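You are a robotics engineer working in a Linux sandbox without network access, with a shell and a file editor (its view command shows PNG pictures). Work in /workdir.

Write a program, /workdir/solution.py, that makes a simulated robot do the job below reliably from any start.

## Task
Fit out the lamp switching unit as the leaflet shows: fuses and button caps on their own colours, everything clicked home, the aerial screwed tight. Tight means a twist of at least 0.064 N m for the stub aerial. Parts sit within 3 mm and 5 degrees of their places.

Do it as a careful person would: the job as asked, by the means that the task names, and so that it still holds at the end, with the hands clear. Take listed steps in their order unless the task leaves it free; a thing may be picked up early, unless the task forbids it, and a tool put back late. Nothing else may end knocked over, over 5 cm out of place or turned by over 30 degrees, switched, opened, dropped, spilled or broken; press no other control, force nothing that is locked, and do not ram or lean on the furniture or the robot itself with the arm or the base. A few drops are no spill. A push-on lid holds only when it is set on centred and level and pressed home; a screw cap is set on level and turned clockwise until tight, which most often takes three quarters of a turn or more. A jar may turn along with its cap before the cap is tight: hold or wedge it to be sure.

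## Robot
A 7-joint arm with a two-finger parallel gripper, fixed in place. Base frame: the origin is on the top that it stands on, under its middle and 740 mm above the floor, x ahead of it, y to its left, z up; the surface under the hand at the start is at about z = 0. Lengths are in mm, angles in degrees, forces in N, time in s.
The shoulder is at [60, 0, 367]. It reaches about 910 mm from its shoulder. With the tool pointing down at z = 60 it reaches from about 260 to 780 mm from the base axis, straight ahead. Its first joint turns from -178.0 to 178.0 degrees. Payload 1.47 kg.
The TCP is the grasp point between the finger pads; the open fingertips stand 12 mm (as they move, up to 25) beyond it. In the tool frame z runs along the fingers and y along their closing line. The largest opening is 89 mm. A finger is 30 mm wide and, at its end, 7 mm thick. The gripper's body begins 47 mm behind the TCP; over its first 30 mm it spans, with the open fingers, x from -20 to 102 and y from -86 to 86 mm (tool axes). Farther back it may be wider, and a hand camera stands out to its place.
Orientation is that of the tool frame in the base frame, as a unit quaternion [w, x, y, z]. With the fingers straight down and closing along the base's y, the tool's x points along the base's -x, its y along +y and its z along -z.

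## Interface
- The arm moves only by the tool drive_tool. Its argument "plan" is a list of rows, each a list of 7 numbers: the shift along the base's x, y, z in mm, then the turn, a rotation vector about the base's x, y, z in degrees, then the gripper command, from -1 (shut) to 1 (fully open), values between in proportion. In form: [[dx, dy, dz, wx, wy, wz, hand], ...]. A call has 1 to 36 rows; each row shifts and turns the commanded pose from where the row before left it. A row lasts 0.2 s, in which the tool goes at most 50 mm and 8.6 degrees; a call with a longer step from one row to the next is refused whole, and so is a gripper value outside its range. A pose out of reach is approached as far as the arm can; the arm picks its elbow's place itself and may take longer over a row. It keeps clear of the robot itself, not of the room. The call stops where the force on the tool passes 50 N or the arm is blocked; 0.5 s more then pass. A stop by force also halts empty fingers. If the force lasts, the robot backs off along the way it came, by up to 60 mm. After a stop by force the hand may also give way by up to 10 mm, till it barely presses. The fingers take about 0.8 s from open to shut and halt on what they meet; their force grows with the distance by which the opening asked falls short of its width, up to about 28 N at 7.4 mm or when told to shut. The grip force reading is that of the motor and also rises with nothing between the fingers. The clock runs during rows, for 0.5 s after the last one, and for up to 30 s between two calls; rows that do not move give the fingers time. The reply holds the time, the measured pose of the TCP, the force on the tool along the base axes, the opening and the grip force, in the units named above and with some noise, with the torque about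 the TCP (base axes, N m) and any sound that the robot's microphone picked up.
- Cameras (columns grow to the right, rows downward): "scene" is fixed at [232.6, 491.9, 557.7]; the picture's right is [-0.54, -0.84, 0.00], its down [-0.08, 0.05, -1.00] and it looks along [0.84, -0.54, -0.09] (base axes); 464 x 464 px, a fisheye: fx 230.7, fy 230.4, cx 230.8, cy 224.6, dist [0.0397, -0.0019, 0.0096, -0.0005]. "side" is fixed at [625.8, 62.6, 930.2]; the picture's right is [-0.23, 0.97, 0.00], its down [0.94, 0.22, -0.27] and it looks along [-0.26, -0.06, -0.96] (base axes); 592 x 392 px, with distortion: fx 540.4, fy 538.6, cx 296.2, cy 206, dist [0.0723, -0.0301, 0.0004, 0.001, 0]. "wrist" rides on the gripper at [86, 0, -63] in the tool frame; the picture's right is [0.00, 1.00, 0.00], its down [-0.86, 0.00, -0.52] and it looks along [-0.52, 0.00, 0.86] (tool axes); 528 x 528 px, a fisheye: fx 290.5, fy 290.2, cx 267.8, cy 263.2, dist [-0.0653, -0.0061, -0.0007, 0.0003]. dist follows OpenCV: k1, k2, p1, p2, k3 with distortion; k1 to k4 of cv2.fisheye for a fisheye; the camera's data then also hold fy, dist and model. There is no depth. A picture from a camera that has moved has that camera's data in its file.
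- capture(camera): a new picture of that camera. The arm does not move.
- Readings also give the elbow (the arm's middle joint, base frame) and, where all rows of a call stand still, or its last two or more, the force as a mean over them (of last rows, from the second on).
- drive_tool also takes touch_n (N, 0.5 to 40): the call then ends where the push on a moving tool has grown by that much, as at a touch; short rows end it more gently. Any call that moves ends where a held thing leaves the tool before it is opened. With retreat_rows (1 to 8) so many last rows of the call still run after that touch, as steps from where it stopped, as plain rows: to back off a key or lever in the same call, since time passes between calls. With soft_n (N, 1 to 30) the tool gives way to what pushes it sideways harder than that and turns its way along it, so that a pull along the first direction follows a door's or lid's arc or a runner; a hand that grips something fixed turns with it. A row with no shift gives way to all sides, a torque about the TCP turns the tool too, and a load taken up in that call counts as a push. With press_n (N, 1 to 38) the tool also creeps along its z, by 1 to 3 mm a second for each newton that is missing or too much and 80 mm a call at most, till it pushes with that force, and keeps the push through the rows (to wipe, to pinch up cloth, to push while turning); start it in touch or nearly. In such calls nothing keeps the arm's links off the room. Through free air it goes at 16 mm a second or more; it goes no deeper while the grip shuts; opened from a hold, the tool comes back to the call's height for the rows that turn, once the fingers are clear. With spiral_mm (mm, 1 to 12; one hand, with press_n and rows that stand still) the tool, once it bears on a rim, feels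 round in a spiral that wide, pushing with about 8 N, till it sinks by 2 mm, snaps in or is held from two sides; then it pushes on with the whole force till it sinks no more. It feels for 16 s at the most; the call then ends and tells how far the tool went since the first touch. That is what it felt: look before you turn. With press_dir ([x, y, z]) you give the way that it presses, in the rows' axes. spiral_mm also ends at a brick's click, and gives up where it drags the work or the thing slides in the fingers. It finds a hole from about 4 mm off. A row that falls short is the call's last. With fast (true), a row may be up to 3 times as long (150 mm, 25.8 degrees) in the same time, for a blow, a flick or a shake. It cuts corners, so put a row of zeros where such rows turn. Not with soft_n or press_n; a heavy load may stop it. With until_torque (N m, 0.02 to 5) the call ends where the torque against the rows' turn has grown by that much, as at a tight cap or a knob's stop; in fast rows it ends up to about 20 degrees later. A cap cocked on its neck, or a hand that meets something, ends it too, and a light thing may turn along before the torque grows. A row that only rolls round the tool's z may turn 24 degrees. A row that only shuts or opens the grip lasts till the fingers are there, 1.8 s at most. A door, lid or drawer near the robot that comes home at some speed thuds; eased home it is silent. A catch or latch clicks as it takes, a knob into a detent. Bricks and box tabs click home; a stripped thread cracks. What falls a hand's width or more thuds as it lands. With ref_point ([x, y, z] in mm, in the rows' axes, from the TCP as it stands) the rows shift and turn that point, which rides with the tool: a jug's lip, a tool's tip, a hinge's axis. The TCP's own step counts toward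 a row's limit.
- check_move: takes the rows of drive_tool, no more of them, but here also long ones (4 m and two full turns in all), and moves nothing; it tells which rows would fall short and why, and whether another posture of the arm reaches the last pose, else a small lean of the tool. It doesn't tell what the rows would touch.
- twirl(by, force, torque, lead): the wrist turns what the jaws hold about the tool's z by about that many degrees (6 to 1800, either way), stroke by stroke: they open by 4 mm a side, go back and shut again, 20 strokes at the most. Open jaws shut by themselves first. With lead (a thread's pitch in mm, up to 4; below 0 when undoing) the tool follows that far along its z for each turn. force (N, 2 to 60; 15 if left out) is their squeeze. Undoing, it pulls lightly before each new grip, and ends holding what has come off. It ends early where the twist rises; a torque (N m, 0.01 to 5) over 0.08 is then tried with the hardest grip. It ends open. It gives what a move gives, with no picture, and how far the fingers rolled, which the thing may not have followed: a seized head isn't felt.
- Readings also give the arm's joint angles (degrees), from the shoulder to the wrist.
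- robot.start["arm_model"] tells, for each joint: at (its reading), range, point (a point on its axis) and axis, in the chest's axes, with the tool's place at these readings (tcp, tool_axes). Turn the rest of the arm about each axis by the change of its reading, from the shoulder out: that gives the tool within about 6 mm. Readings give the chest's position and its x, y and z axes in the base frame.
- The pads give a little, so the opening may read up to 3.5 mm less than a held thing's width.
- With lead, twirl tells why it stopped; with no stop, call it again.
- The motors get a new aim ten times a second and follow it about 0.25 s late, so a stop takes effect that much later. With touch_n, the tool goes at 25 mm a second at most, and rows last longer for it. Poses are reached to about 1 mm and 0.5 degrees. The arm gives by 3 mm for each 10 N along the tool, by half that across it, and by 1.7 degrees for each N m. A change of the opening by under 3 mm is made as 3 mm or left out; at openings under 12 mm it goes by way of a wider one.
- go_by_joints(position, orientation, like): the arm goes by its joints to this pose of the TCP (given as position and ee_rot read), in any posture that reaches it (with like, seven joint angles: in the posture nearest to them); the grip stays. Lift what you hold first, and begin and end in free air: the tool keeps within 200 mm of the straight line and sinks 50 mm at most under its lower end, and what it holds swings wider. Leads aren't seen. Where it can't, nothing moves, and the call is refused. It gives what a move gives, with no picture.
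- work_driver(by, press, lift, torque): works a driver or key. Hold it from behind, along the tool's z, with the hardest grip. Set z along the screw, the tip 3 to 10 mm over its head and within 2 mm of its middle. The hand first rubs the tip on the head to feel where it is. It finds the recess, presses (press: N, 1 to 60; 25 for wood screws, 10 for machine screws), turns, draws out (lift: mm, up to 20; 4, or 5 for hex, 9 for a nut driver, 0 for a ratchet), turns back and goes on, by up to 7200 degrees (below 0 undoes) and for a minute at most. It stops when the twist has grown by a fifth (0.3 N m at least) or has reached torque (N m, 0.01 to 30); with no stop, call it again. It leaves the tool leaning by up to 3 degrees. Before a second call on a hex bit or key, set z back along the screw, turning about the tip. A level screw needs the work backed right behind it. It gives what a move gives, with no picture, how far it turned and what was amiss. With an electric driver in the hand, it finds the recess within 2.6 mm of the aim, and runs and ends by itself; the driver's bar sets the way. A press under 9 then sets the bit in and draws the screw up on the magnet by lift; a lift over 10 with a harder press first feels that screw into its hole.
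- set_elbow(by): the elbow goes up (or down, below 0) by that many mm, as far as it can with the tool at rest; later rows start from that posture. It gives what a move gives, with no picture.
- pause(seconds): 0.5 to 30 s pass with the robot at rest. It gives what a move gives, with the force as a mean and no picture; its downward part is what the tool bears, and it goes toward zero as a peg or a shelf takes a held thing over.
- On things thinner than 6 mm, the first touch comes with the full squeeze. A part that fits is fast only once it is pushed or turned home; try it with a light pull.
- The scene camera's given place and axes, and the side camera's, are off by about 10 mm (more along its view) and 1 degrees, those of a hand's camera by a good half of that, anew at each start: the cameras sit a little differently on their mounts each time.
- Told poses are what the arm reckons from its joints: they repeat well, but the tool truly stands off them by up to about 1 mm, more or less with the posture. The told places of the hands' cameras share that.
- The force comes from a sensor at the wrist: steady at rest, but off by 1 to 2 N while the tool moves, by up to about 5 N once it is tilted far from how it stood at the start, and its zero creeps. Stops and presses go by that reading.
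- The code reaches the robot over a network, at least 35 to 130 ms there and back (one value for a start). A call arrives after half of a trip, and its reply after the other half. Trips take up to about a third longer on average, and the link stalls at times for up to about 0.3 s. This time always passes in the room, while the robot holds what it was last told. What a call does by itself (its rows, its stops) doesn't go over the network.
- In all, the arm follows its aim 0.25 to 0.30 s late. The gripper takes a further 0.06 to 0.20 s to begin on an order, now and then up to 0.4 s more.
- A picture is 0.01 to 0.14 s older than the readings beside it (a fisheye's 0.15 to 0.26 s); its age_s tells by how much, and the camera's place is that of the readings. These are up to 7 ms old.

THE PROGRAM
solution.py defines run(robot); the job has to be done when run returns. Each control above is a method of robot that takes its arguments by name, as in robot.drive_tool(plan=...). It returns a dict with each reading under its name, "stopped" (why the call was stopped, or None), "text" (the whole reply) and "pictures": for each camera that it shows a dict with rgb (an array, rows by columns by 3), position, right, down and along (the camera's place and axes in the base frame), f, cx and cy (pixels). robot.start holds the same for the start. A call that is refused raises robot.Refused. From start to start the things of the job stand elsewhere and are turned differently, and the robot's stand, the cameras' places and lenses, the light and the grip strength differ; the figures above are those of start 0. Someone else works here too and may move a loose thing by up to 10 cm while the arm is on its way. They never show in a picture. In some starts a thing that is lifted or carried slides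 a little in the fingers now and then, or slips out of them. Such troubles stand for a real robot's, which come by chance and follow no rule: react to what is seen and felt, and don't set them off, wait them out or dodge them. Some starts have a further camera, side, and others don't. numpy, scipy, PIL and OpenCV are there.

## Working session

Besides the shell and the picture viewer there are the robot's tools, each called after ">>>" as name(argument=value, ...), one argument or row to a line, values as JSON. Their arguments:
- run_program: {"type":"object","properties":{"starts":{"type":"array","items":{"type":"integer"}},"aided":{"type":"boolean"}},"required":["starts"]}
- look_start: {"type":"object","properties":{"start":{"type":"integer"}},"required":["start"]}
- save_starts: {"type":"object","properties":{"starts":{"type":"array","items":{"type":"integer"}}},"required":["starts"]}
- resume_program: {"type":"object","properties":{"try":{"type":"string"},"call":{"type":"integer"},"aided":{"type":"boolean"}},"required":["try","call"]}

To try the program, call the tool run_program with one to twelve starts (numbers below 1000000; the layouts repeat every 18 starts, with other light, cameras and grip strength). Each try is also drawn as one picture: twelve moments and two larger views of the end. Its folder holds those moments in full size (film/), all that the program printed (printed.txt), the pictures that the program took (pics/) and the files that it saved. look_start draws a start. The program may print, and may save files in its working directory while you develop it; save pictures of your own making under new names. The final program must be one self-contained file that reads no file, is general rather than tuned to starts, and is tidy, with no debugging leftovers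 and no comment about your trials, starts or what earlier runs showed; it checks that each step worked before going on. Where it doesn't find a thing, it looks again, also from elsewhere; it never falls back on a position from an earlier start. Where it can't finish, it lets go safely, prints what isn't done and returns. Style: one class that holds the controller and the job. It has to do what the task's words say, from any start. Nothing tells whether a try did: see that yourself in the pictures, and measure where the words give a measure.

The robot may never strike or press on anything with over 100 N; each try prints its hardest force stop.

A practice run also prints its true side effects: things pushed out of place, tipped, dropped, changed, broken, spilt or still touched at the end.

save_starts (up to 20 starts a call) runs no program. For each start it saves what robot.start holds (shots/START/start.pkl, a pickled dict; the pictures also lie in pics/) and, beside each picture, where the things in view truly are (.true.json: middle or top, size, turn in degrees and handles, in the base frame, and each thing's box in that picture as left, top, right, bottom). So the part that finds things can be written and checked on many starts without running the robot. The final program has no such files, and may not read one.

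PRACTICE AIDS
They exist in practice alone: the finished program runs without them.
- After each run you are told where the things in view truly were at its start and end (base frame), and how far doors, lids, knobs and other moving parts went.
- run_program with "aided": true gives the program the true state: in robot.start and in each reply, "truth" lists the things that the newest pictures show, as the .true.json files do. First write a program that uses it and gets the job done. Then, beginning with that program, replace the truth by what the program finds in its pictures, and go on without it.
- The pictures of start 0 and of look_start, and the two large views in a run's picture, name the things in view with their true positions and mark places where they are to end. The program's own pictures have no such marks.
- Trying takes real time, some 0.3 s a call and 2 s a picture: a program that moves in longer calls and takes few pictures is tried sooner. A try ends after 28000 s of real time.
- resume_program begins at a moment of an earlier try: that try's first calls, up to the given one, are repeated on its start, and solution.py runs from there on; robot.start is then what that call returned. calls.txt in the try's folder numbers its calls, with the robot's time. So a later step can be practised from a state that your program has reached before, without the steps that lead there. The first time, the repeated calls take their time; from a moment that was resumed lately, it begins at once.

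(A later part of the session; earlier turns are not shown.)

```bash
cd /workdir && cat src/a_geom.py src/b_models.py
```

```text
"""Fit out the lamp switching unit: fuses, button caps, relays, radio board, aerial.

All lengths are in mm, angles in degrees and poses are 4 x 4 matrices. Things are modelled as
sets of convex solids, which serve both to find them in the wrist camera's pictures and to keep
the arm clear of them.
"""
import itertools
from functools import lru_cache
from types import SimpleNamespace as Record

import cv2
import numpy as np
from scipy.spatial.transform import Rotation

X, Y, Z = np.eye(3)


# ---------------------------------------------------------------- poses

def spin(axis, degrees=1.0):
    return Rotation.from_rotvec(np.multiply(axis, degrees), degrees=True).as_matrix()


def turn_between(start, end):
    """Rotation vector, in the outer axes, that takes one pose's orientation to another's."""
    return Rotation.from_matrix(end[:3, :3] @ start[:3, :3].T).as_rotvec(degrees=True)


def pose(axes=np.eye(3), place=(0, 0, 0)):
    result = np.eye(4)
    result[:3, :3], result[:3, 3] = axes, place
    return result


def shifted(frame, shift):
    return pose(frame[:3, :3], frame[:3, 3] + shift)


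def inverse(frame):
    return pose(frame[:3, :3].T, -frame[:3, :3].T @ frame[:3, 3])


def carry(frame, points):
    return np.asarray(points, float) @ np.swapaxes(frame[..., :3, :3], -1, -2) + (
        frame[:3, 3] if frame.ndim == 2 else frame[..., None, :3, 3])


def twist(six):
    return pose(spin(six[3:]), six[:3])


def length(vectors):
    return np.linalg.norm(vectors, axis=-1)


def unit_length(vectors):
    return vectors / (length(vectors)[..., None] + 1e-12)


def bearing(vector):
    return np.degrees(np.arctan2(vector[1], vector[0]))


def toward(heading):
    return spin(Z, heading) @ X


def facing(heading, tilt):
    """Tool axes with the camera's side toward heading, raised by tilt from pointing down."""
    return spin(Z, heading) @ spin(Y, -tilt) @ np.diag([1.0, -1.0, -1.0])


# ---------------------------------------------------------------- convex solids

def prism(material, outline, low, high, at=(0, 0), taper=1.0):
    outline = np.asarray(outline, float)
    rings = [np.c_[outline * scale + at, np.full(len(outline), z)]
             for scale, z in ((1.0, low), (taper, high))]
    return material, np.vstack(rings)


def block(material, width, depth, low, high, at=(0, 0)):
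    outline = np.array([[1, -1], [1, 1], [-1, 1], [-1, -1]]) * [width / 2, depth / 2]
    return prism(material, outline, low, high, at)


def span(material, xs, ys, zs):
    return block(material, np.ptp(xs), np.ptp(ys), min(zs), max(zs), (np.mean(xs), np.mean(ys)))


def drum(material, diameter, low, high, at=(0, 0), taper=1.0, sides=24):
    angles = np.arange(sides) * 2 * np.pi / sides
    return prism(material, np.c_[np.cos(angles), np.sin(angles)] * diameter / 2, low, high, at,
                 taper)


def moved(solid, frame):
    return solid[0], carry(frame, solid[1])


def shape(solids, step=2.0):
    """Face planes, edges and evenly spread surface samples of a set of convex solids."""
    normals, levels, firsts, edges, samples = [], [], [], [], []
    for index, (_, corners) in enumerate(solids):
        n, first = len(corners) // 2, len(normals)
        firsts.append(first)
        faces = [corners[:n][::-1], corners[n:]]
        for i in range(n):
            j = (i + 1) % n
            faces.append(corners[[i, j, n + j, n + i]])
            edges += [(corners[i], corners[j], first, first + 2 + i, index),
                      (corners[n + i], corners[n + j], first + 1, first + 2 + i, index),
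                      (corners[j], corners[n + j], first + 2 + i, first + 2 + j, index)]
        for face in faces:
            middle = face.mean(0)
            here, there = face - middle, np.roll(face, -1, 0) - middle
            areas = length(np.cross(here, there)) / 2
            normals.append(unit_length(np.cross(here, there).sum(0)))
            levels.append(normals[-1] @ middle)
            count = max(1, round(areas.sum() / step ** 2))
            order = np.arange(count) + 0.5
            sector = order / count * len(face)
            k, part = sector.astype(int), (sector % 1)[:, None]
            reach = np.sqrt((order * 0.618034 + 0.19) % 1)[:, None] * (count > 1)
            points = middle + reach * (here[k] * (1 - part) + there[k] * part)
            samples += [(p, normals[-1], areas.sum() / count, index) for p in points]
    form = Record(solids=solids, materials=np.array([s[0] for s in solids]),
                  normals=np.array(normals), levels=np.array(levels), firsts=firsts,
                  middles=np.array([s[1].mean(0) for s in solids]),
                  corners=np.vstack([s[1] for s in solids]),
                  edges=[np.array(column) for column in zip(*edges)])
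    samples = [np.array(column) for column in zip(*samples)]
    bare = distance(form, samples[0] + 0.02 * samples[1]) > 0
    form.points, form.outward, form.areas, form.owner = (column[bare] for column in samples)
    return form


def distance(form, points):
    """Distance of points from a shape; below zero inside, and a little short off its edges."""
    heights = points @ form.normals.T - form.levels
    return np.maximum.reduceat(heights, form.firsts, axis=-1).min(-1)


def outline_points(solids, step):
    """Points along all edges of the solids, and a coarser scatter over their faces."""
    form = shape(solids, 1.5 * step)
    along = [np.linspace(a, b, int(length(b - a) / step) + 2) for a, b in zip(*form.edges[:2])]
    return np.unique(np.round(np.vstack(along + [form.points]), 1), axis=0)


def cast(scene, origin, rays):
    """Range and material of the first solid that each ray meets among (shape, pose) pairs."""
    ranges = np.full(len(rays), np.inf)
    materials = np.full(len(rays), 'table', dtype='U8')
    for form, frame in scene:
        slopes = rays @ frame[:3, :3] @ form.normals.T
        gaps = form.levels - form.normals @ carry(inverse(frame), origin)
        crossings = gaps / np.where(slopes == 0, 1e-12, slopes)
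        enter = np.maximum.reduceat(np.where(slopes < 0, crossings, -1e9), form.firsts, axis=1)
        leave = np.minimum.reduceat(np.where(slopes >= 0, crossings, 1e9), form.firsts, axis=1)
        hits = np.where((enter < leave) & (enter > 0), enter, np.inf)
        nearer = hits.min(1) < ranges
        ranges[nearer] = hits.min(1)[nearer]
        materials[nearer] = form.materials[hits.argmin(1)[nearer]]
    return ranges, materials


# ---------------------------------------------------------------- what things look like

FUSE_COLOURS = ('purple', 'red', 'yellow')
CAP_COLOURS = ('blue', 'white', 'orange')
COLUMNS = (-82.0, -24.0, 34.0)
FUSE_ROW, CAP_ROW, RELAY_ROW = -9.0, -45.0, 32.0
RADIO_AT, JACK_AT = (88.0, -25.0), (88.0, 45.0)
BOARD = 8.0

COLOURS = dict(
    table=(75, 105, 145), green=(35, 90, 55), black=(22, 22, 26), finger=(22, 22, 26),
    link=(22, 22, 26), blue=(35, 70, 190), white=(215, 215, 220), orange=(210, 95, 35),
    purple=(100, 45, 150), red=(165, 30, 35), yellow=(190, 160, 30), brass=(160, 120, 30),
    grey=(160, 160, 168), metal=(130, 132, 140), rack=(85, 85, 92), other=(55, 150, 95))


@lru_cache(maxsize=None)
def part_shape(kind, colour):
    """A part upright as it is fitted, the origin in the middle of its underside."""
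    if kind == 'fuse':
        solids = [block(colour, 19, 5.1, 6.8, 19.5)]
        solids += [block('metal', 5.1, 0.8, 0, 6.8, (side * 4.7, 0)) for side in (-1, 1)]
    elif kind == 'cap':
        solids = [drum(colour, 20, 0, 13, sides=32)]
    elif kind == 'relay':
        solids = [block('black', 28, 21, 0, 8.5), block('blue', 28, 21, 8.5, 35)]
    elif kind == 'radio':
        solids = [block('black', 19.5, 31.5, 0, 7), block('red', 24, 40, 7, 8.6),
                  block('metal', 15.4, 16, 8.6, 12, (0, 6.5)),
                  block('black', 7.3, 7.3, 8.6, 9.6, (0, -10.4))]
    else:
        solids = [drum('brass', 14, 0, 9), drum('black', 12.8, 9, 25, taper=0.96),
                  drum('black', 12.3, 25, 52, taper=0.65), drum('black', 8, 52, 54, taper=0.7)]
    return shape(solids, 2.5 if kind == 'relay' else 1.8)


@lru_cache(maxsize=None)
def unit_shape(pads, discs):
    """The unit, its x axis toward the radio's end, with its printed colours if given."""
    solids = [block('green', 239, 155, 0, BOARD)]
    for side in (-1, 1):
        solids += [block('grey', 244, 2.5, 0, 12, (0, side * 78.75)),
                   block('grey', 2.5, 160, 0, 12, (side * 120.75, 0)),
                   block('other', 18, 27, 0, 3, (side * 131, 0))]
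    for x in COLUMNS:
        solids += [block('black', 24.7, 10.7, BOARD, 17.5, (x, FUSE_ROW)),
                   block('black', 33.5, 26.2, BOARD, 15.5, (x, RELAY_ROW)),
                   block('black', 13, 13, BOARD, 14, (x, CAP_ROW)),
                   drum('other', 7, 14, 20, (x, CAP_ROW), sides=8),
                   block('other', 22, 10, BOARD, 20, (x, 62))]
    solids += [block('black', 24.7, 36.4, BOARD, 14, RADIO_AT),
               drum('other', 10, BOARD, 11, JACK_AT, sides=6),
               drum('other', 6, 11, 21.5, JACK_AT, sides=8)]
    for x, pad, disc in zip(COLUMNS, pads, discs):
        solids += [block(pad, 36, 16, BOARD, BOARD + 0.05, (x, FUSE_ROW)),
                   drum(disc, 30, BOARD, BOARD + 0.05, (x, CAP_ROW), sides=32)]
    return shape(solids, 6.0)


def fingertip(gap):
    """How far the fingertips stand beyond the TCP at an opening."""
    return np.sqrt(55 ** 2 - (gap / 2 - 9) ** 2) - 30.04


def finger_solids(gap):
    tip, solids = fingertip(gap), []
    for side in (-1, 1):
        for material, half, ys, zs in (('finger', 15.0, (0, 1), (0.5, 32)),
                                       ('finger', 16.0, (1, 7), (0, 32)),
                                       ('finger', 7.5, (7, 13), (8, 40)),
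                                       ('link', 15.0, (0, 22), (32, 60)),
                                       ('link', 11.0, (0, 43), (48, 85))):
            solids.append(span(material, (-half, half), side * (gap / 2 + np.array(ys)),
                               tip - np.array(zs)))
    return solids


BODY_SOLIDS = [span('link', (-32, 33), (-56, 56), (-150, -45)),
               span('link', (-61, -32), (-28, 28), (-125, -81)),
               span('link', (33, 80), (-18, 18), (-150, -85)),
               moved(block('link', 24, 32, -33, 0),
                     pose(spin(Y, -31.2), (86, 0, -70)))]
STAND = shape([span('link', (-135, 138), (-130, 220), (58, 100)),
               drum('link', 220, 100, 150, sides=12),
               drum('link', 150, 100, 430, (60, 0), sides=12)], 100)
RACK = shape([block('rack', 150, 26, 0, 3)]
             + [block('rack', 24.7, 10.7, 3, 13, (x, 0)) for x in (-46, 0, 46)], 3.0)
LEAFLET = shape([moved(prism('white', [(-96, 0), (97, 0), (38, 266)], -210, 210),
                       pose(np.array([Y, Z, X]).T))], 30)


@lru_cache(maxsize=None)
def hand_points(gap):
    """Surface points of the fingers and of the rest of the hand, in the tool's frame."""
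    solids = finger_solids(gap)
    return (outline_points([s for s in solids if s[0] == 'finger'], 4),
            outline_points([s for s in solids if s[0] == 'link'] + BODY_SOLIDS, 14))
```

```bash
cd /workdir && cat src/dev_arm.py src/dev_gather.py
```

```text
class Arm:
    SEEDS = np.array([(0, 25, 0, 120, roll, bend, 0) for roll, bend in
                      ((0, 45), (0, -45), (90, 60), (-90, 60), (160, 60), (-160, 60),
                       (80, -50), (-80, -50))], float)

    def __init__(self, robot):
        self.robot = robot
        model = robot.start['arm_model']
        chest = pose(np.array(robot.start['chest axes']).T, robot.start['chest position'])
        self.rest = np.array(model['at'])
        self.limits = np.array(model['range'], float).T
        self.pivots = carry(chest, model['point'])
        self.axes = unit_length(np.array(model['axis']) @ chest[:3, :3].T)
        self.tool_at_rest = chest @ pose(Rotation.from_matrix(
            np.array(model['tool_axes']).T).as_matrix(), model['tcp'])
        self.leaflet = None
        self.opening = robot.start['finger_gap']
        self.heed(robot.start)
        self.aim = self.tool

    def heed(self, reply):
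        w, x, y, z = reply['ee_rot']
        self.tool = pose(Rotation.from_quat([x, y, z, w]).as_matrix(), reply['position'])
        self.joints = np.array(reply['joint angles'])
        self.gap = reply['finger_gap']
        self.force = np.array(reply.get('mean force', reply['wrist_force']))
        self.reply = reply

    def chain(self, joints):
        """Tool poses, joint axes and joint places for rows of joint angles."""
        frame = np.tile(np.eye(4), (len(joints), 1, 1))
        step, axes, places = frame.copy(), [], []
        for axis, pivot, angles in zip(self.axes, self.pivots, np.radians(joints - self.rest).T):
            cross = np.cross(np.eye(3), axis)
            step[:, :3, :3] = (np.eye(3) + np.sin(angles)[:, None, None] * cross
                               + (1 - np.cos(angles))[:, None, None] * (cross @ cross))
            step[:, :3, 3] = pivot - step[:, :3, :3] @ pivot
            frame = frame @ step
            axes.append(frame[:, :3, :3] @ axis)
            places.append(frame[:, :3, :3] @ pivot + frame[:, :3, 3])
        return frame @ self.tool_at_rest, np.stack(axes, 1), np.stack(places, 1)

    def solve(self, targets, seeds, rounds=30):
        """Joint angles for tool poses, the elbow kept as in the seeds where that can be."""
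        joints = np.array(seeds, float)
        for remaining in range(rounds, -1, -1):
            tools, axes, places = self.chain(joints)
            turns = Rotation.from_matrix(targets[:, :3, :3] @ tools[:, :3, :3].swapaxes(1, 2))
            errors = np.c_[(targets - tools)[:, :3, 3] / 200, turns.as_rotvec()]
            if remaining == 0:
                break
            slopes = np.concatenate(
                [np.cross(axes, tools[:, None, :3, 3] - places) / 200, axes], 2)
            hold = np.diag([0, 0, 0.02 if remaining > 4 else 0.001, 0, 0, 0, 0])
            pull = np.radians(seeds - joints) @ hold * (remaining > 4)
            steps = np.degrees(np.linalg.solve(
                slopes @ slopes.swapaxes(1, 2) + hold + np.eye(7) * 1e-3,
                slopes @ errors[..., None] + pull[..., None])[..., 0])
            joints += steps / np.maximum(1, abs(steps).max(1) / 25)[:, None]
            joints[:, 4::2] = (joints[:, 4::2] + 180) % 360 - 180
            joints[:, 3] = np.maximum(joints[:, 3], 33)
        inside = ((joints > self.limits[0] + 5) & (joints < self.limits[1] - 5)).all(1)
        return joints, inside & (length(errors) < 0.004)

    def room(self, points):
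        """Distance of points from the tall things that the arm must not touch."""
        room = distance(STAND, points)
        if self.leaflet is not None:
            local = carry(inverse(self.leaflet), points)
            room = np.minimum(room, np.minimum(distance(LEAFLET, local), 130 - local[..., 1]))
        return room

    def arm_room(self, joints):
        """Least clearance of the arm's links from the room, and of the hand from the arm."""
        tools, axes, places = self.chain(joints)
        elbow, wrist, flange = places[:, 3], places[:, 4], places[:, 6]
        shoulder, head = places[:, 1], flange - 97 * axes[:, 6]
        upper = [shoulder + share * (places[:, 2] - shoulder) for share in (0.3, 0.65, 1)]
        fore = [wrist - back * axes[:, 4] for back in (300, 220, 140, 70)]
        balls = np.stack([elbow] + fore + [wrist, head, (head + flange) / 2, flange], 1)
        radii = np.array([70, 55, 50, 50, 60, 72, 52, 48, 46])
        room = (np.minimum(self.room(balls), balls[..., 2]) - radii).min(1)
        hand = carry(tools, hand_points(40)[1][::5])
        for ball, radius in [(b, 65) for b in upper] + [(b, 50) for b in fore[:3]]:
            room = np.minimum(room, length(hand - ball[:, None]).min(1) - radius)
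        return room

    def postures(self, target):
        """Distinct clear postures for a tool pose, the handiest first."""
        seeds = self.SEEDS.copy()
        seeds[:, 0] = bearing(carry(target, -200 * Z) - self.pivots[0])
        joints, valid = self.solve(np.tile(target, (len(seeds), 1, 1)), seeds)
        joints = joints[valid & (self.arm_room(joints) > 10)]
        return joints[np.argsort([self.effort(q) for q in joints])]

    def effort(self, joints):
        slack = np.minimum(joints - self.limits[0], self.limits[1] - joints)
        return (abs(joints - self.joints).max() / 100 + abs(joints[2]) / 40 + abs(joints[4]) / 150
                + (np.maximum(0, 25 - slack) / 12).sum())

    def leg_room(self, start, end):
        """Least clearance along a straight move in joint angles."""
        joints = np.linspace(start, end, int(abs(end - start).max() / 3) + 3)
        fingers, body = hand_points(int(self.opening))
        points = carry(self.chain(joints)[0], np.vstack([fingers[::12], body[::3]]))
        room = np.minimum(self.room(points), points[..., 2] - self.FLOOR).min(1)
        room = np.minimum(room, self.arm_room(joints))
        travelled = np.linspace(0, abs(end - start).max(), len(joints))
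        wanted = np.minimum(room[0] + 0.4 * travelled, room[-1] + 0.4 * travelled[::-1]) - 3
        return (room - np.minimum(wanted, 20)).min()

    FLOOR = 45

    def route(self, goal):
        """Postures that lead to the goal by clear straight moves in joint angles."""
        def raised(joints, by):
            return np.maximum(joints - by * np.array([0, 1, 0, 0.1, 0, -1, 0]), self.limits[0] + 6)

        start, random = self.joints, np.random.default_rng(0)
        ways = [[]] + [[raised((start + goal) / 2, by)] for by in (8, 18)]
        ways += [[raised(start, by), raised(goal, by)] for by in (6, 14, 25, 40)]
        for by in random.uniform(5, 45, 60):
            scatter = random.normal(size=(2, 7)) * [12, 8, 0, 15, 15, 20, 0]
            ways.append(list(np.clip([raised(start, by), raised(goal, by)] + scatter,
                                     self.limits[0] + 8, self.limits[1] - 8)))
        for way in ways:
            stops = [start] + way + [goal]
            if all(self.leg_room(a, b) >= 0 for a, b in zip(stops, stops[1:])):
                return stops[1:]
        return None

    def hops(self, start, end):
        """Split a move by joints until the tool stays near the straight line of each piece."""
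        places = self.chain(np.linspace(start, end, 13))[0][:, :3, 3]
        sag = min(places[0, 2], places[-1, 2]) - places[:, 2].min()
        if sag < 30 and length(places - np.linspace(places[0], places[-1], 13)).max() < 140:
            return [end]
        return self.hops(start, (start + end) / 2) + self.hops((start + end) / 2, end)

    def travel(self, target, goal):
        stops = self.route(goal)
        if stops is None:
            return False
        stops = [q for a, b in zip([self.joints] + stops, stops) for q in self.hops(a, b)]
        for q in stops:
            frame = target if q is stops[-1] else self.chain(q[None])[0][0]
            x, y, z, w = Rotation.from_matrix(frame[:3, :3]).as_quat().tolist()
            q0=self.joints; t0=self.reply['time_s']
            try:
                self.heed(self.robot.go_by_joints(position=frame[:3, 3].tolist(),
                                                  orientation=[w, x, y, z], like=q.tolist()))
            except self.robot.Refused as e:
                print('REFUSED', q.round(), e)
                return False
            print('hop',q.round(),'dev',(self.joints-q).round(1),'dq',abs(q-q0).max().round(),'t',round(self.reply['time_s']-t0,1),self.reply['stopped'] or '')
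            self.aim = frame
        return True

    def set_hand(self, opening):
        self.opening = opening
        self.heed(self.robot.drive_tool(plan=[[0] * 6 + [min(1, 2 * opening / 89 - 1)]] * 2))


def run(robot):
    import pickle
    np.set_printoptions(precision=1,suppress=True,linewidth=170)
    a=Arm(robot); log=[]; T={}
    def note(o):
        for t in o.get('truth') or []: T[t['name']+(str(t['centre']) if t['name']=='relay' else '')]=t
    note(robot.start)
    def shot(tag):
        o=robot.capture(camera='wrist'); note(o); log.append((tag,o['pictures']['wrist'],a.gap,a.tool,o.get('truth')))
        if 'leaflet' in T: a.leaflet=pose(spin(Z,T['leaflet']['yaw']),T['leaflet']['centre'][:2]+[0])
    def goto(F):
        for q in a.postures(F)[:3]:
            if a.travel(F,q): return True
        print('cannot',F[:3,3]); return False
    log.append(('start',robot.start['pictures']['wrist'],a.gap,a.tool,robot.start['truth']))
    up=max(0,330-a.tool[2,3]); a.heed(robot.drive_tool(plan=[[0,0,up/3,0,0,0,1]]*3))
    a.FLOOR=275
    for az in (-90,-55,-20,15,50):
        if goto(pose(facing(az,31),toward(az)*430+310*Z)): shot('outer')
    for az in (30,-20,-70):
        if goto(pose(facing(az,0),toward(az)*380+305*Z)): shot('inner')
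    a.FLOOR=45
    if a.leaflet is None: print('NO LEAFLET'); pickle.dump(log,open('log.pkl','wb')); return
    u=T['lamp switching unit']; U=np.array(u['centre'][:2]+[8]); az=bearing(U)
    def view(P,h,t,d):
        R=facing(h,t); return pose(R,P-R@(np.array([86,0,-63.])+d*np.array([-.5175,0,.8556])))
    def clear(F): return a.room(carry(F,np.vstack(hand_points(89)))).min()>25
    for h,t,g in ((0,31,89),(90,20,50),(165,0,30),(-90,20,0),(-165,10,89),(0,-10,50),(20,50,30)):
        F=view(U,az+h,t,235)
        if clear(F) and goto(F): a.set_hand(g); shot('unit')
    a.set_hand(50)
    for n in ('red fuse','stub aerial','white button cap'):
        if n not in T: continue
        P=np.array(T[n]['centre'],float); r=length(P[:2])
        F=view(P,bearing(P),45 if r>650 else 25 if r>300 else -10,190)
        if clear(F) and goto(F): shot(n)
    pickle.dump(log,open('log.pkl','wb'))
```

>>> run_program(
  starts=[0,1],
  aided=true,
)

```text
start 0: the program ran to its end; ended at 55 s after 46 calls; force stops 0; side effects: none; picture: runs/023_start0/film.png
truly, at the start (base frame, mm): lamp switching unit middle [313.0, -137.0, 11.0], turned 47.0 degrees; relay middle [238.0, -36.0, 11.0], turned -134.0 degrees; relay middle [305.0, 128.0, 11.0], turned 77.0 degrees; relay middle [560.0, -147.0, 11.0], turned -13.0 degrees; purple fuse middle [510.0, -110.0, 3.0], turned -44.0 degrees; red fuse middle [564.0, -232.0, 3.0], turned 79.0 degrees; yellow fuse middle [504.0, -34.0, 3.0], turned 89.0 degrees; blue button cap middle [384.0, 74.0, 7.0], turned 19.0 degrees; white button cap middle [220.0, 73.0, 7.0], turned -3.0 degrees; orange button cap middle [248.0, 200.0, 7.0], turned -37.0 degrees; radio board middle [665.0, -149.0, 6.0], turned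 -42.0 degrees; stub aerial middle [502.0, -254.0, 6.0], turned -106.0 degrees; leaflet middle [649.0, 115.0, 133.0], turned -57.0 degrees
truly, at the end (base frame, mm): lamp switching unit middle [313.0, -137.0, 11.0], turned 47.0 degrees; relay middle [238.0, -36.0, 11.0], turned -134.0 degrees; relay middle [305.0, 128.0, 11.0], turned 77.0 degrees; relay middle [560.0, -147.0, 11.0], turned -13.0 degrees; purple fuse middle [510.0, -110.0, 3.0], turned -44.0 degrees; red fuse middle [564.0, -232.0, 3.0], turned 79.0 degrees; yellow fuse middle [504.0, -34.0, 3.0], turned 89.0 degrees; blue button cap middle [384.0, 74.0, 7.0], turned 19.0 degrees; white button cap middle [220.0, 73.0, 7.0], turned -3.0 degrees; orange button cap middle [248.0, 200.0, 7.0], turned -37.0 degrees; radio board middle [665.0, -149.0, 6.0], turned -42.0 degrees; stub aerial middle [502.0, -254.0, 6.0], turned -106.0 degrees; leaflet middle [649.0, 115.0, 133.0], turned -57.0 degrees
hop [-79. -27.  18. 141.  12.  48.  66.] dev [ 2.   0.4 -2.   0.  -0.8 -0.1  0.5] dq 86.0 t 2.5 
hop [-98. -22.  -0. 154.  14.  17. -20.] dev [ 1.6  0.  -1.8 -0.1 -1.9  0.   1.4] dq 86.0 t 2.5 
hop [-79. -34.  -1. 157.  12.  26. -18.] dev [ 1.3 -0.2 -1.3  0.4 -1.9 -0.6  1.5] dq 17.0 t 1.3 
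hop [-62. -31.   0. 161.  11.  19. -17.] dev [ 1.2  0.1 -1.4  0.1 -1.7 -0.1  1.2] dq 16.0 t 1.3 
hop [-42. -42.  -1. 162.   7.  28. -12.] dev [ 0.4  0.  -0.3 -0.1 -1.2  0.1  1.3] dq 19.0 t 1.3 
hop [-23. -37.   0. 165.   5.  21.  -7.] dev [ 0.1  0.1 -0.  -0.1 -0.5  0.1  0.6] dq 19.0 t 1.2 
hop [ -3. -46.   0. 165.   0.  29.  -1.] dev [-0.4 -0.1  0.6 -0.   0.2  0.1  0.4] dq 20.0 t 1.3 
hop [ 18. -38.   0. 166.  -4.  21.   6.] dev [-0.5  0.1  0.6 -0.2  0.5  0.2 -0.1] dq 21.0 t 1.2 
hop [ 37. -43.   0. 163.  -7.  29.  11.] dev [-0.9  0.   1.2 -0.1  0.8  0.2 -0.4] dq 20.0 t 1.3 
hop [ 57. -32.  -0. 162. -11.  20.  16.] dev [-0.9  0.   1.2  0.1  0.9 -0.3 -0.4] dq 21.0 t 1.2 
hop [ 46. -37.   1. 153.  -5.  48.  11.] dev [-1.1 -0.1  1.   0.   1.  -0.1 -0.6] dq 29.0 t 1.5 
hop [ 35. -26.   0. 146.  -0.  61.   5.] dev [-0.   0.1 -0.1 -0.   0.  -0.  -0.1] dq 13.0 t 1.1 
hop [  6. -35.  -0. 145.  -0.  69.   1.] dev [-0.1 -0.2  0.   0.2  0.1 -0.1 -0. ] dq 29.0 t 1.5 
hop [-24. -27.   0. 147.  -0.  61.  -4.] dev [-0.3 -0.1  0.2  0.2  0.1 -0.2  0. ] dq 29.0 t 1.5 
hop [-51. -31.   0. 143.   0.  68.  -6.] dev [-1.   0.   0.6  0.   0.8  0.  -0.8] dq 27.0 t 1.5 
hop [-79. -19.  -0. 140.  -0.  59.  -9.] dev [ 2.3  0.  -2.3  0.1 -0.7 -0.1  0.4] dq 26.0 t 1.4 
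cannot [ 275.8 -120.7  144.7]
hop [ -41.   -8.   -0.  159.   31.   39. -134.] dev [ 2.3  0.  -2.2  0.  -0.5 -0.1  0.4] dq 125.0 t 3.4 
cannot [ 285.2 -114.8  146.1]
hop [-21.   5.  -1. 148.  90.   0. -88.] dev [-6.3 -0.   6.4 -0.   0.3 -0.5 -0.5] dq 59.0 t 2.2 
hop [ -3.  17.  -0. 136. 149. -39. -43.] dev [-3.2 -0.   3.7  0.3 -1.5 -0.3  1.9] dq 59.0 t 1.9 
hop [-17.   4.   2. 148.  71.   0.  62.] dev [ 0.9 -0.1 -0.9  0.  -0.   0.1  0.4] dq 104.0 t 3.0 
hop [-27.  -9.  -0. 159.  -5.  39. 165.] dev [-0.1 -0.   0.1  0.1 -0.3 -0.3  0.3] dq 103.0 t 2.8 
hop [-27.   5.   0. 145.  -1.  39.  -3.] dev [ 4.7 -0.  -4.5  0.1  0.4 -0.1 -0.1] dq 169.0 t 4.2 
hop [-28.  29.   0. 136. -15. -10.   9.] dev [ 0.9 -0.1 -0.   0.   3.6  0.2 -2.8] dq 49.0 t 1.8 
hop [-33.  24.   0. 145. -11. -14.   5.] dev [ 0.3 -0.  -0.6  0.  -0.9 -0.2  0.9] dq 9.0 t 1.1 
hop [ 23. -10.   0. 173.   2.  27.   3.] dev [-1.2 -0.2  1.6  0.2  0.5 -0.3 -0. ] dq 56.0 t 2.0

start 1: the program ran to its end; ended at 68 s after 57 calls; force stops 0; side effects: none; picture: runs/023_start1/film.png
truly, at the start (base frame, mm): lamp switching unit middle [550.0, 65.0, 11.0], turned 0.0 degrees; relay middle [344.0, 25.0, 11.0], turned -98.0 degrees; relay middle [346.0, 93.0, 11.0], turned 166.0 degrees; relay middle [260.0, -65.0, 11.0], turned -159.0 degrees; purple fuse middle [771.0, -35.0, 3.0], turned -155.0 degrees; red fuse middle [570.0, 171.0, 3.0], turned -91.0 degrees; yellow fuse middle [783.0, -222.0, 3.0], turned -170.0 degrees; blue button cap middle [515.0, -82.0, 7.0], turned -30.0 degrees; white button cap middle [690.0, -46.0, 7.0], turned 143.0 degrees; orange button cap middle [425.0, -140.0, 7.0], turned 115.0 degrees; radio board middle [748.0, 165.0, 6.0], turned 5.0 degrees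; stub aerial middle [847.0, 147.0, 6.0], turned -172.0 degrees
truly, at the end (base frame, mm): lamp switching unit middle [550.0, 65.0, 11.0], turned 0.0 degrees; relay middle [344.0, 25.0, 11.0], turned -98.0 degrees; relay middle [346.0, 93.0, 11.0], turned 166.0 degrees; relay middle [260.0, -65.0, 11.0], turned -159.0 degrees; purple fuse middle [771.0, -35.0, 3.0], turned -155.0 degrees; red fuse middle [570.0, 171.0, 3.0], turned -91.0 degrees; yellow fuse middle [783.0, -222.0, 3.0], turned -170.0 degrees; blue button cap middle [515.0, -82.0, 7.0], turned -30.0 degrees; white button cap middle [690.0, -46.0, 7.0], turned 143.0 degrees; orange button cap middle [425.0, -140.0, 7.0], turned 115.0 degrees; radio board middle [748.0, 165.0, 6.0], turned 5.0 degrees; stub aerial middle [847.0, 147.0, 6.0], turned -172.0 degrees; leaflet middle [539.0, 340.0, 133.0], turned -10.0 degrees
truly, parts that move: bench meter range knob turns from 0 (shut) to 180 (open) degrees: 0 at the start, 0 to 0 on the way, 0 at the end
8. -12.] dev [ 0.4 -0.  -0.2 -0.1 -1.  -0.   0.8] dq 19.0 t 1.2 
hop [-23. -37.  -0. 165.   5.  21.  -7.] dev [ 0.4  0.1 -0.4 -0.1 -0.7  0.1  0.4] dq 19.0 t 1.3 
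hop [ -3. -45.  -0. 164.   0.  29.  -1.] dev [-0.1 -0.1  0.3  0.  -0.5  0.1  0.7] dq 20.0 t 1.3 
hop [ 18. -38.   0. 165.  -4.  21.   6.] dev [-0.6 -0.1  0.8  0.2  0.3 -0.3  0.1] dq 20.0 t 1.2 
hop [ 37. -43.   0. 163.  -7.  28.  11.] dev [-0.6 -0.   0.8 -0.1  0.6  0.  -0.4] dq 20.0 t 1.4 
hop [ 57. -32.  -0. 162. -11.  20.  16.] dev [-0.8 -0.   1.1  0.1  1.1 -0.1 -0.5] dq 21.0 t 1.3 
hop [ 46. -37.   1. 153.  -5.  48.  10.] dev [-0.8  0.   0.6  0.1  0.9 -0.3 -0.8] dq 28.0 t 1.4 
hop [ 35. -26.   0. 146.  -0.  61.   5.] dev [ 0.3 -0.1 -0.3  0.2 -0.3 -0.2  0.2] dq 13.0 t 1.1 
hop [  6. -35.  -0. 146.  -0.  69.   1.] dev [-0.2  0.   0.  -0.   0.2  0.1 -0.2] dq 30.0 t 1.4 
hop [-24. -27.   0. 147.  -0.  61.  -4.] dev [-0.6  0.1  0.5  0.   0.3  0.  -0.1] dq 29.0 t 1.5 
hop [-52. -31.   0. 143.   0.  68.  -6.] dev [-0.6 -0.2  0.6  0.2  0.4 -0.3 -0.5] dq 27.0 t 1.6 
hop [-79. -19.  -0. 140.  -0.  59.  -9.] dev [ 2.3  0.  -2.2  0.1 -0.8 -0.1  0.7] dq 27.0 t 1.4 
hop [-34.  -3.  -1. 148.   1.  19.  -5.] dev [-0.3  0.1  0.4 -0.2 -0.4  0.3  0.4] dq 43.0 t 1.8 
hop [  9.  14.   0. 155.   3. -20.  -1.] dev [-2.1  0.1  2.8 -0.1  2.8 -0.  -2.5] dq 43.0 t 1.7 
hop [  -1.   22.   -0.  120.   29.   44. -120.] dev [-1.7  0.1  1.8 -0.2 -1.   0.1  0.9] dq 116.0 t 3.2 
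hop [   9.   16.   -0.  131.   -0.   34. -163.] dev [-2.8  0.   2.8  0.1 -1.4  0.1  0.6] dq 44.0 t 1.7 
hop [ 16.  23.   0. 119. -28.  45. 121.] dev [ 1.2 -0.2 -1.2  0.2  0.5 -0.5 -0.3] dq 283.0 t 6.4 
hop [  8.  24.   0. 115.  -3.  51. 169.] dev [ 1.8 -0.  -2.   0.   1.1  0.1 -0.5] dq 48.0 t 1.8 
hop [ 7. 37. -0. 96.  0. 57.  1.] dev [-0.7  0.1  0.9 -0.3 -0.6  0.2  0.5] dq 167.0 t 4.2 
hop [ -6.  18.   0. 125. -20.  17.  -5.] dev [ 0.5  0.  -0.5 -0.   0.5  0.  -0.4] dq 41.0 t 1.6 
hop [-19.  35.   0. 158. -39. -60. -11.] dev [-1.4  0.1  1.4  0.3  0.7  0.1 -1.2] dq 77.0 t 2.3 
hop [  0.  23.   1. 148. -15. -28.  -8.] dev [-0.3 -0.1  0.7 -0.1  0.9  0.2 -0.7] dq 32.0 t 1.6 
hop [ 21.  27.  -0. 140.   9. -12.  -5.] dev [ 0.4  0.1 -1.1 -0.1 -2.9  0.3  2.6] dq 23.0 t 1.2 
hop [ 11.  60.  -0.  92.   4. -17.  -3.] dev [-0.4  0.   0.2 -0.1 -0.9  0.1  0.6] dq 48.0 t 2.0 
hop [  3.  44.   0. 111.   1. -21.  -1.] dev [-0.   0.   0.2  0.   0.7  0.1 -0.7] dq 19.0 t 1.2 
hop [ -5.  44.  -0. 132.  -1. -41.   0.] dev [-0.3  0.   0.1 -0.  -0.4 -0.2  0.1] dq 21.0 t 1.3
```

View /workdir/runs/023_start0/film.png

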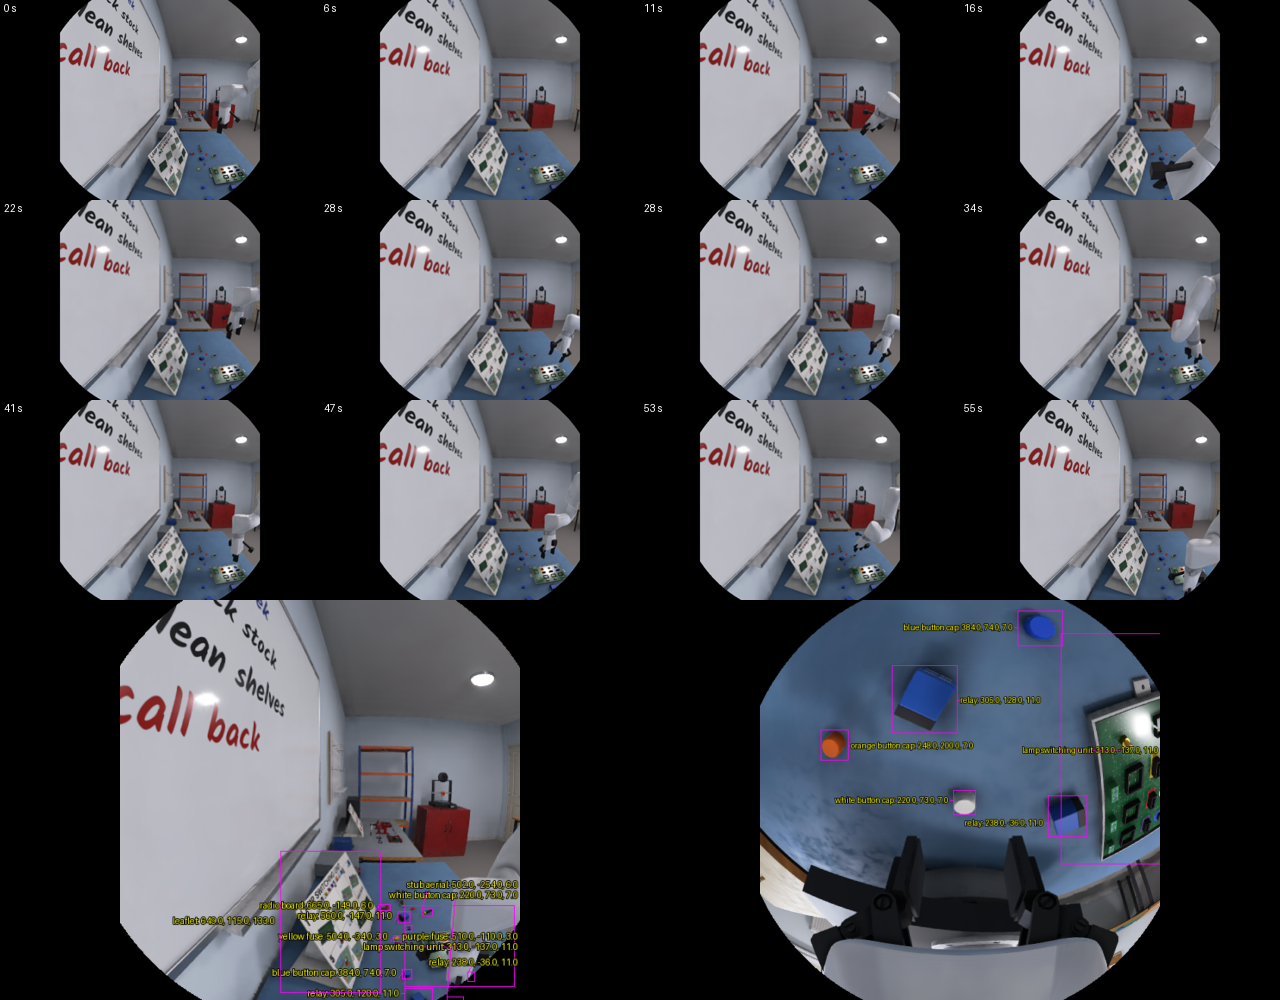

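```bash
cd /workdir && ls runs/023_start0 runs/023_start0/pics | head -60; cat tools.py; cat geo.py
```

```text
runs/023_start0:
calls.txt
film
film.png
log.pkl
pics
printed.txt
solution.py

runs/023_start0/pics:
000_scene.json
000_scene.png
000_side.json
000_side.png
000_wrist.json
000_wrist.png
005_wrist.json
005_wrist.png
008_wrist.json
008_wrist.png
012_wrist.json
012_wrist.png
015_wrist.json
015_wrist.png
019_wrist.json
019_wrist.png
022_wrist.json
022_wrist.png
026_wrist.json
026_wrist.png
029_wrist.json
029_wrist.png
033_wrist.json
033_wrist.png
038_wrist.json
038_wrist.png
043_wrist.json
043_wrist.png
047_wrist.json
047_wrist.png
050_wrist.json
050_wrist.png
053_wrist.json
053_wrist.png
055_wrist.json
055_wrist.png
import numpy as np, cv2, json, pickle
from PIL import Image
def sheet(ims, cols, out, labels=None):
    h=max(i.shape[0] for i in ims); w=max(i.shape[1] for i in ims)
    rows=(len(ims)+cols-1)//cols
    S=np.zeros((rows*h,cols*w,3),np.uint8)
    for k,i in enumerate(ims):
        if i.ndim==2: i=np.dstack([i]*3)
        i=np.ascontiguousarray(i.astype(np.uint8))
        if labels: cv2.putText(i,str(labels[k]),(4,16),0,0.55,(255,255,0),1,cv2.LINE_AA)
        S[k//cols*h:k//cols*h+i.shape[0],k%cols*w:k%cols*w+i.shape[1]]=i
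    Image.fromarray(S).save(out)
def rd(p): return np.array(Image.open(p).convert('RGB'))
def things(s):
    T={}
    import glob
    for f in glob.glob(f'/workdir/shots/{s}/pics/*.true.json'):
        for t in json.load(open(f))['things']:
            T[(t['name'],tuple(t['centre']))]=t
    return list(T.values())
class Cam:
    def __init__(s,d):
        if isinstance(d,str):
            s.rgb=rd(d.replace('.json','.png')); d=json.load(open(d.replace('.png','.json')))
        else: s.rgb=d['rgb']
        s.p=np.array(d['position'],float); s.R=np.array([d['right'],d['down'],d['along']],float).T
        u,_,v=np.linalg.svd(s.R); s.R=u@v
        s.K=np.array([[d['f'],0,d['cx']],[0,d['fy'],d['cy']],[0,0,1.]]); s.D=np.array(d['dist'],float); s.fish=d['model']=='fisheye'
    def proj(s,P):
        P=np.asarray(P,float); X=(P.reshape(-1,3)-s.p)@s.R
        if s.fish:
            r=np.hypot(X[:,0],X[:,1])+1e-12; t=np.arctan2(r,X[:,2]); t2=t*t
            td=t*(1+t2*(s.D[0]+t2*(s.D[1]+t2*(s.D[2]+t2*s.D[3]))))
            uv=X[:,:2]*(td/r)[:,None]*[s.K[0,0],s.K[1,1]]+s.K[:2,2]
        else: uv=cv2.projectPoints(X,np.zeros(3),np.zeros(3),s.K,s.D)[0][:,0]
        return uv.reshape(P.shape[:-1]+(2,))
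    def ortho(s,o,ex,ey,w,h,k):
        xs=(np.arange(int(w*k))+.5)/k-w/2; ys=h/2-(np.arange(int(h*k))+.5)/k
        P=np.asarray(o)+xs[None,:,None]*np.asarray(ex)+ys[:,None,None]*np.asarray(ey)
        uv=s.proj(P).astype(np.float32)
        return cv2.remap(s.rgb,uv[...,0],uv[...,1],cv2.INTER_CUBIC)
def grid(im,k,step,col=(255,255,0)):
    im=im.copy(); h,w=im.shape[:2]
    for v in np.arange(-1000,1001,step):
        x=int(w/2+v*k); y=int(h/2-v*k)
        if 0<=x<w: im[:,x]=im[:,x]*.7+np.array(col)*.3; cv2.putText(im,str(v),(x+1,10),0,.33,col,1)
        if 0<=y<h: im[y]=im[y]*.7+np.array(col)*.3; cv2.putText(im,str(v),(0,y-1),0,.33,col,1)
    return im
"""dev: generic edge fit of convex-solid models"""
import numpy as np, cv2
from scipy.optimize import least_squares
from scipy.spatial.transform import Rotation as Ro
from tools import *
def rect(a,b): return np.array([[a,-b],[a,b],[-a,b],[-a,-b]])/2.
def circ(d,n=24,ph=0): t=np.arange(n)*2*np.pi/n+ph; return np.c_[np.cos(t),np.sin(t)]*d/2
def solid(mat,lo,z0,z1,at=(0,0),hi=None,use=True):
    hi=lo if hi is None else hi; n=len(lo)
    return (mat,np.r_[np.c_[lo+at,np.full(n,z0)],np.c_[hi+at,np.full(n,z1)]],use)
COL=dict(green=(35,90,55),black=(22,22,26),blue=(35,70,190),white=(215,215,220),orange=(210,95,35),purple=(100,45,150),red=(165,30,35),yellow=(190,160,30),
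  table=(75,105,145),grey=(160,160,168),brass=(160,120,30),stem=(190,190,190),metal=(130,132,140),rack=(85,85,92),term=(55,150,95))
class Topo:
    def __init__(s,solids):
        s.mat=[x[0] for x in solids]; E=[];F=[];s.fs=[];o=0
        for k,(m,V,use) in enumerate(solids):
            n=len(V)//2; f=len(F); s.fs.append(f)
            F+=[(o,o+2,o+1),(o+n,o+n+1,o+n+2)]+[(o+i,o+(i+1)%n,o+n+i) for i in range(n)]
            if use:
                for i in range(n):
                    j=(i+1)%n
                    E+=[(o+i,o+j,f,f+2+i,k),(o+n+i,o+n+j,f+1,f+2+i,k),(o+j,o+n+j,f+2+i,f+2+j,k)]
            o+=2*n
        s.E=np.array(E); s.F=np.array(F); s.vs=np.concatenate([[k]*len(x[1]) for k,x in enumerate(solids)])
    def planes(s,V):
        N=np.cross(V[s.F[:,1]]-V[s.F[:,0]],V[s.F[:,2]]-V[s.F[:,0]]); N/=np.linalg.norm(N,axis=1)[:,None]
        return N,np.sum(N*V[s.F[:,0]],1)
    def cast(s,N,D,o,dirs):
        den=dirs@N.T; num=D-N@o
        with np.errstate(all='ignore'): t=num/den
        tin=np.maximum.reduceat(np.where(den<0,t,-1e9),s.fs,axis=1); tout=np.minimum.reduceat(np.where(den>0,t,1e9),s.fs,axis=1)
        return np.where((tin<tout)&(tin>0),tin,np.inf)
    def samples(s,V,cam,gap=3.):
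        N,D=s.planes(V); front=N@cam.p>D
        E=s.E[front[s.E[:,2]]!=front[s.E[:,3]]]
        L=np.linalg.norm(cam.proj(V[E[:,0]])-cam.proj(V[E[:,1]]),axis=1); n=np.round(L/gap).astype(int); n=np.clip(n,L>1.0,40)
        e=np.repeat(E,n,axis=0); t=np.concatenate([(np.arange(k)+.5)/k for k in n if k])
        Lr=np.repeat(L,n); ok=(Lr<12)|((t*Lr>2)&((1-t)*Lr>2))
        A,B=V[e[:,0]],V[e[:,1]]; P=A+(B-A)*t[:,None]
        d=P-cam.p; r=np.linalg.norm(d,axis=1); d/=r[:,None]
        m=np.cross(d,B-A); m/=np.linalg.norm(m,axis=1)[:,None]
        cen=np.array([V[s.vs==k].mean(0) for k in range(len(s.mat))])
        m*=np.sign(np.sum(m*(P-cen[e[:,4]]),1))[:,None]
        px=r[:,None]/290
        ti=s.cast(N,D,cam.p,d-m*.3/290); ok&=(ti.argmin(1)==e[:,4])|(ti.min(1)>r-.05)
        ti2=s.cast(N,D,cam.p,d-m*2/290); ok&=np.array(s.mat)[ti2.argmin(1)]==np.array(s.mat)[e[:,4]]; ok&=np.isfinite(ti2.min(1))
        M=np.array(s.mat+['table'])
        def mat(k):
            to=s.cast(N,D,cam.p,d+m*k/290); return M[np.where(np.isfinite(to.min(1)),to.argmin(1),-1)]
        out=mat(.3); ok&=(out==mat(2.2))&(out!=M[e[:,4]])
        uv=cam.proj(P); tg=cam.proj(P+(B-A)*1e-3)-uv; tg/=np.linalg.norm(tg,axis=1)[:,None]+1e-12
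        nr=np.c_[tg[:,1],-tg[:,0]]; nr*=np.sign(np.sum(nr*(cam.proj(P+m*.1)-uv),1))[:,None]
        ok&=(np.hypot(uv[:,0]-266,uv[:,1]-263)<262)&(uv>6).all(1)&(uv<522).all(1)&~cam.hidden(uv)
        return dict(i=e[ok,0],j=e[ok,1],t=t[ok],uv=uv[ok],n=nr[ok],mi=M[e[ok,4]],mo=out[ok],k=e[ok,4])
def measure(cam,S,rng,gamma=1.0):
    img=(cam.rgb/255.).astype(np.float32)**gamma
    s=np.arange(-rng-4,rng+4.01,.25); tg=np.c_[S['n'][:,1],-S['n'][:,0]]
    prof=0
    for o in (-1,0,1):
        Q=(S['uv'][:,None]+s[None,:,None]*S['n'][:,None]+o*tg[:,None]).astype(np.float32)
        prof=prof+cv2.remap(img,Q[...,0],Q[...,1],cv2.INTER_LINEAR)/3
    d=np.array([np.subtract(COL[b],COL[a]) for a,b in zip(S['mi'],S['mo'])],float)
    W=np.eye(3)-.6/3
    d=d@W; d/=np.linalg.norm(d,axis=1)[:,None]
    g=np.einsum('nsc,nc->ns',(prof[:,8:]**(1/gamma)-prof[:,:-8]**(1/gamma))@W,d); sg=s[4:-4]
    sc=g*np.exp(-.5*(sg/(1.2*rng))**2)*(abs(sg)<=rng); k=sc.argmax(1)+4; a=np.arange(len(k))
    seg=prof[a[:,None],k[:,None]+np.arange(-9,10)]
    ci,co=seg[:,:2].mean(1),seg[:,-2:].mean(1); dc=co-ci; c2=np.sum(dc*dc,1)+1e-9
    al=np.einsum('nsc,nc->ns',seg-ci[:,None],dc)/c2[:,None]
    off=s[k]+(0.5-al.mean(1))*19*.25
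    w=np.clip(g[a,k-4]/.08,0,1)*(abs(off-s[k])<1)
    return S['uv']+off[:,None]*S['n'],w
def draw(cam,S,k=3,tgt=None,w=None):
    im=cv2.resize(cam.rgb,None,fx=k,fy=k,interpolation=cv2.INTER_CUBIC)
    for p in S['uv']: cv2.circle(im,tuple(np.round(((p+.5)*k-.5)*8).astype(int)),7,(0,255,255),-1,cv2.LINE_AA,3)
    return im
CP=np.array([86,0,-63.]); CR=np.array([[0,1,0],[-.8556,0,-.5175],[-.5175,0,.8556]]).T
class WCam(Cam):
    def __init__(s,d):
        Cam.__init__(s,d); s.p0,s.R0=s.p.copy(),s.R.copy()
        s.tR=s.R0@CR.T; s.tp=s.p0-s.tR@CP; s.mask=True
    def set(s,he,dv=np.zeros(6)):
        s.R=Ro.from_rotvec(np.radians(dv[3:])).as_matrix()@s.tR@Ro.from_rotvec(np.radians(he[3:])).as_matrix()@CR; s.p=s.p0+s.tR@he[:3]+dv[:3]
    def hidden(s,uv): return (uv[:,1]>312)&s.mask
def fit(model,P,free,cams,he,rngs=(14,9,6,4,3,2,2),fit_he=True,dvs=None,dv_sig=(.4,.06),gamma=1.0,bias=False,sig={},quiet=False):
    """model(P)->solids in world. returns P, he, dvs"""
    topo=Topo(model(P)); nv=len(cams); dvs=np.zeros((nv,6)) if dvs is None else dvs; P=dict(P); P0=dict(P)
    def unpack(x):
        Q=dict(P); Q.update(zip(free,x)); n=len(free)
        return Q,x[n:n+6],x[n+6:].reshape(-1,6)
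    verts=lambda Q:np.concatenate([a[1] for a in model(Q)])
    x=np.r_[[P[k] for k in free],he,dvs.ravel()]; he0=he.copy(); dv0=dvs.copy()
    for rng in rngs:
        Q,he,dvs=unpack(x); V=verts(Q); SS=[]
        for c,dv in zip(cams,dvs):
            c.set(he,dv); S=topo.samples(V,c); S['tg'],S['w']=measure(c,S,rng,gamma); SS.append(S)
        def one(V,c,S,he,dv):
            c.set(he,dv); X=V[S['i']]+(V[S['j']]-V[S['i']])*S['t'][:,None]
            return np.sum((c.proj(X)-S['tg'])*S['n'],1)
        def res(x):
            Q,he,dvs=unpack(x); V=verts(Q)
            return np.concatenate([one(V,c,S,he,dv) for c,S,dv in zip(cams,SS,dvs)])
        w0=np.concatenate([S['w'] for S in SS]); vid=np.concatenate([[i]*len(S['w']) for i,S in enumerate(SS)]); n=len(free)+6
        r=res(x); J=np.zeros((len(r),len(x)))
        for i in range(n):
            e=np.zeros(len(x)); e[i]=1e-3; J[:,i]=(res(x+e)-r)/1e-3
        for i in range(6):
            e=np.zeros(len(x)); e[n+i::6]=1e-3; J[np.arange(len(r)),n+6*vid+i]=(res(x+e)-r)/1e-3
        sg=np.r_[[sig.get(k,5) for k in free],[6,6,6,.7,.7,.7] if fit_he else [1e-4]*6,np.tile(np.repeat(dv_sig,3),nv)]
        xm=np.r_[[P0[k] for k in free],np.zeros(6) if fit_he else he0,np.zeros(6*nv)]
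        dx=np.zeros(len(x))
        for it in range(8):
            rr=r+J@dx; w=w0/(1+(rr/max(.3,rng/5))**2)/ (0.6**2*max(1,rng/3)**2)
            H=J.T@(J*w[:,None])+np.diag(1/sg**2); dx=-np.linalg.solve(H,J.T@(w*r)+(x-xm)/sg**2)
        x=x+dx; rr=r+J@dx
        if not quiet: print(rng,len(r),'mad',np.median(abs(rr[w0>.5])).round(3),end='; ')
    Q,he,dvs=unpack(x); sd=np.sqrt(np.diag(np.linalg.inv(H)))
    for c,dv in zip(cams,dvs): c.set(he,dv)
    if not quiet:
        print(); print(' '.join(f'{k}={Q[k]:.2f}({s:.2f})' for k,s in zip(free,sd))); print('he',he.round(2),sd[len(free):n].round(2))
    o=0
    for S in SS: S['r']=rr[o:o+len(S['w'])]; o+=len(S['w'])
    return Q,he,dvs,SS
def place(solids,R,p): return [(m,V@R.T+p,u) for m,V,u in solids]
```

```bash
cd /workdir && sed -i "s/^            print('hop',/            if abs(self.joints-q).max()>10 or self.reply['stopped']: print('hop',/" src/dev_arm.py && cat src/a_geom.py src/b_models.py src/dev_arm.py src/dev_gather.py > solution.py && python -c "
import pickle
s=pickle.load(open('shots/0/start.pkl','rb'))
print(s['arm_model'])
print([k for k in s])
print({k:v for k,v in s['pictures']['wrist'].items() if k!='rgb'})
"
```

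```text
{'at': [-59.53, -14.3, 36.76, 130.68, 9.68, 61.22, 151.62], 'range': [[-175.0, 175.0], [-116.0, 118.0], [-175.0, 175.0], [-3.0, 181.0], [-175.0, 175.0], [-95.0, 178.0], [-175.0, 175.0]], 'point': [[60.0, 0.0, 0.0], [60.0, 0.0, 0.0], [23.3, 62.4, 284.0], [71.0, 43.2, 294.3], [373.8, -105.3, 196.3], [373.8, -105.3, 196.3], [440.7, -141.4, 99.3]], 'axis': [[0.0, 0.0, 1.0], [0.8619, 0.5071, 0.0], [-0.1253, 0.2129, 0.969], [0.3965, 0.9061, -0.1479], [0.7713, -0.4161, -0.4816], [0.4745, 0.8802, -0.0005], [-0.0003, -0.0004, -1.0]], 'slides': [False, False, False, False, False, False, False], 'tcp': [440.6, -141.4, -50.5], 'tool_axes': [[-1.0, -0.0009, 0.0003], [-0.0009, 1.0, -0.0004], [-0.0003, -0.0004, -1.0]]}
['stopped', 'text', 'time_s', 'position', 'ee_rot', 'wrist_force', 'moment', 'finger_gap', 'gripper_force', 'joint angles', 'elbow', 'chest position', 'chest axes', 'pictures', 'arm_model']
{'position': array([ 354.3, -141.6,  379.4]), 'right': array([-1.e-04,  1.e+00, -6.e-04]), 'down': array([8.556e-01, 4.000e-04, 5.175e-01]), 'along': array([ 5.175e-01, -5.000e-04, -8.556e-01]), 'f': 290.5, 'cx': 267.8, 'cy': 263.2, 'fy': 290.2, 'dist': array([-0.0653, -0.0061, -0.0007,  0.0003]), 'model': 'fisheye', 'age_s': 0.223}
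```

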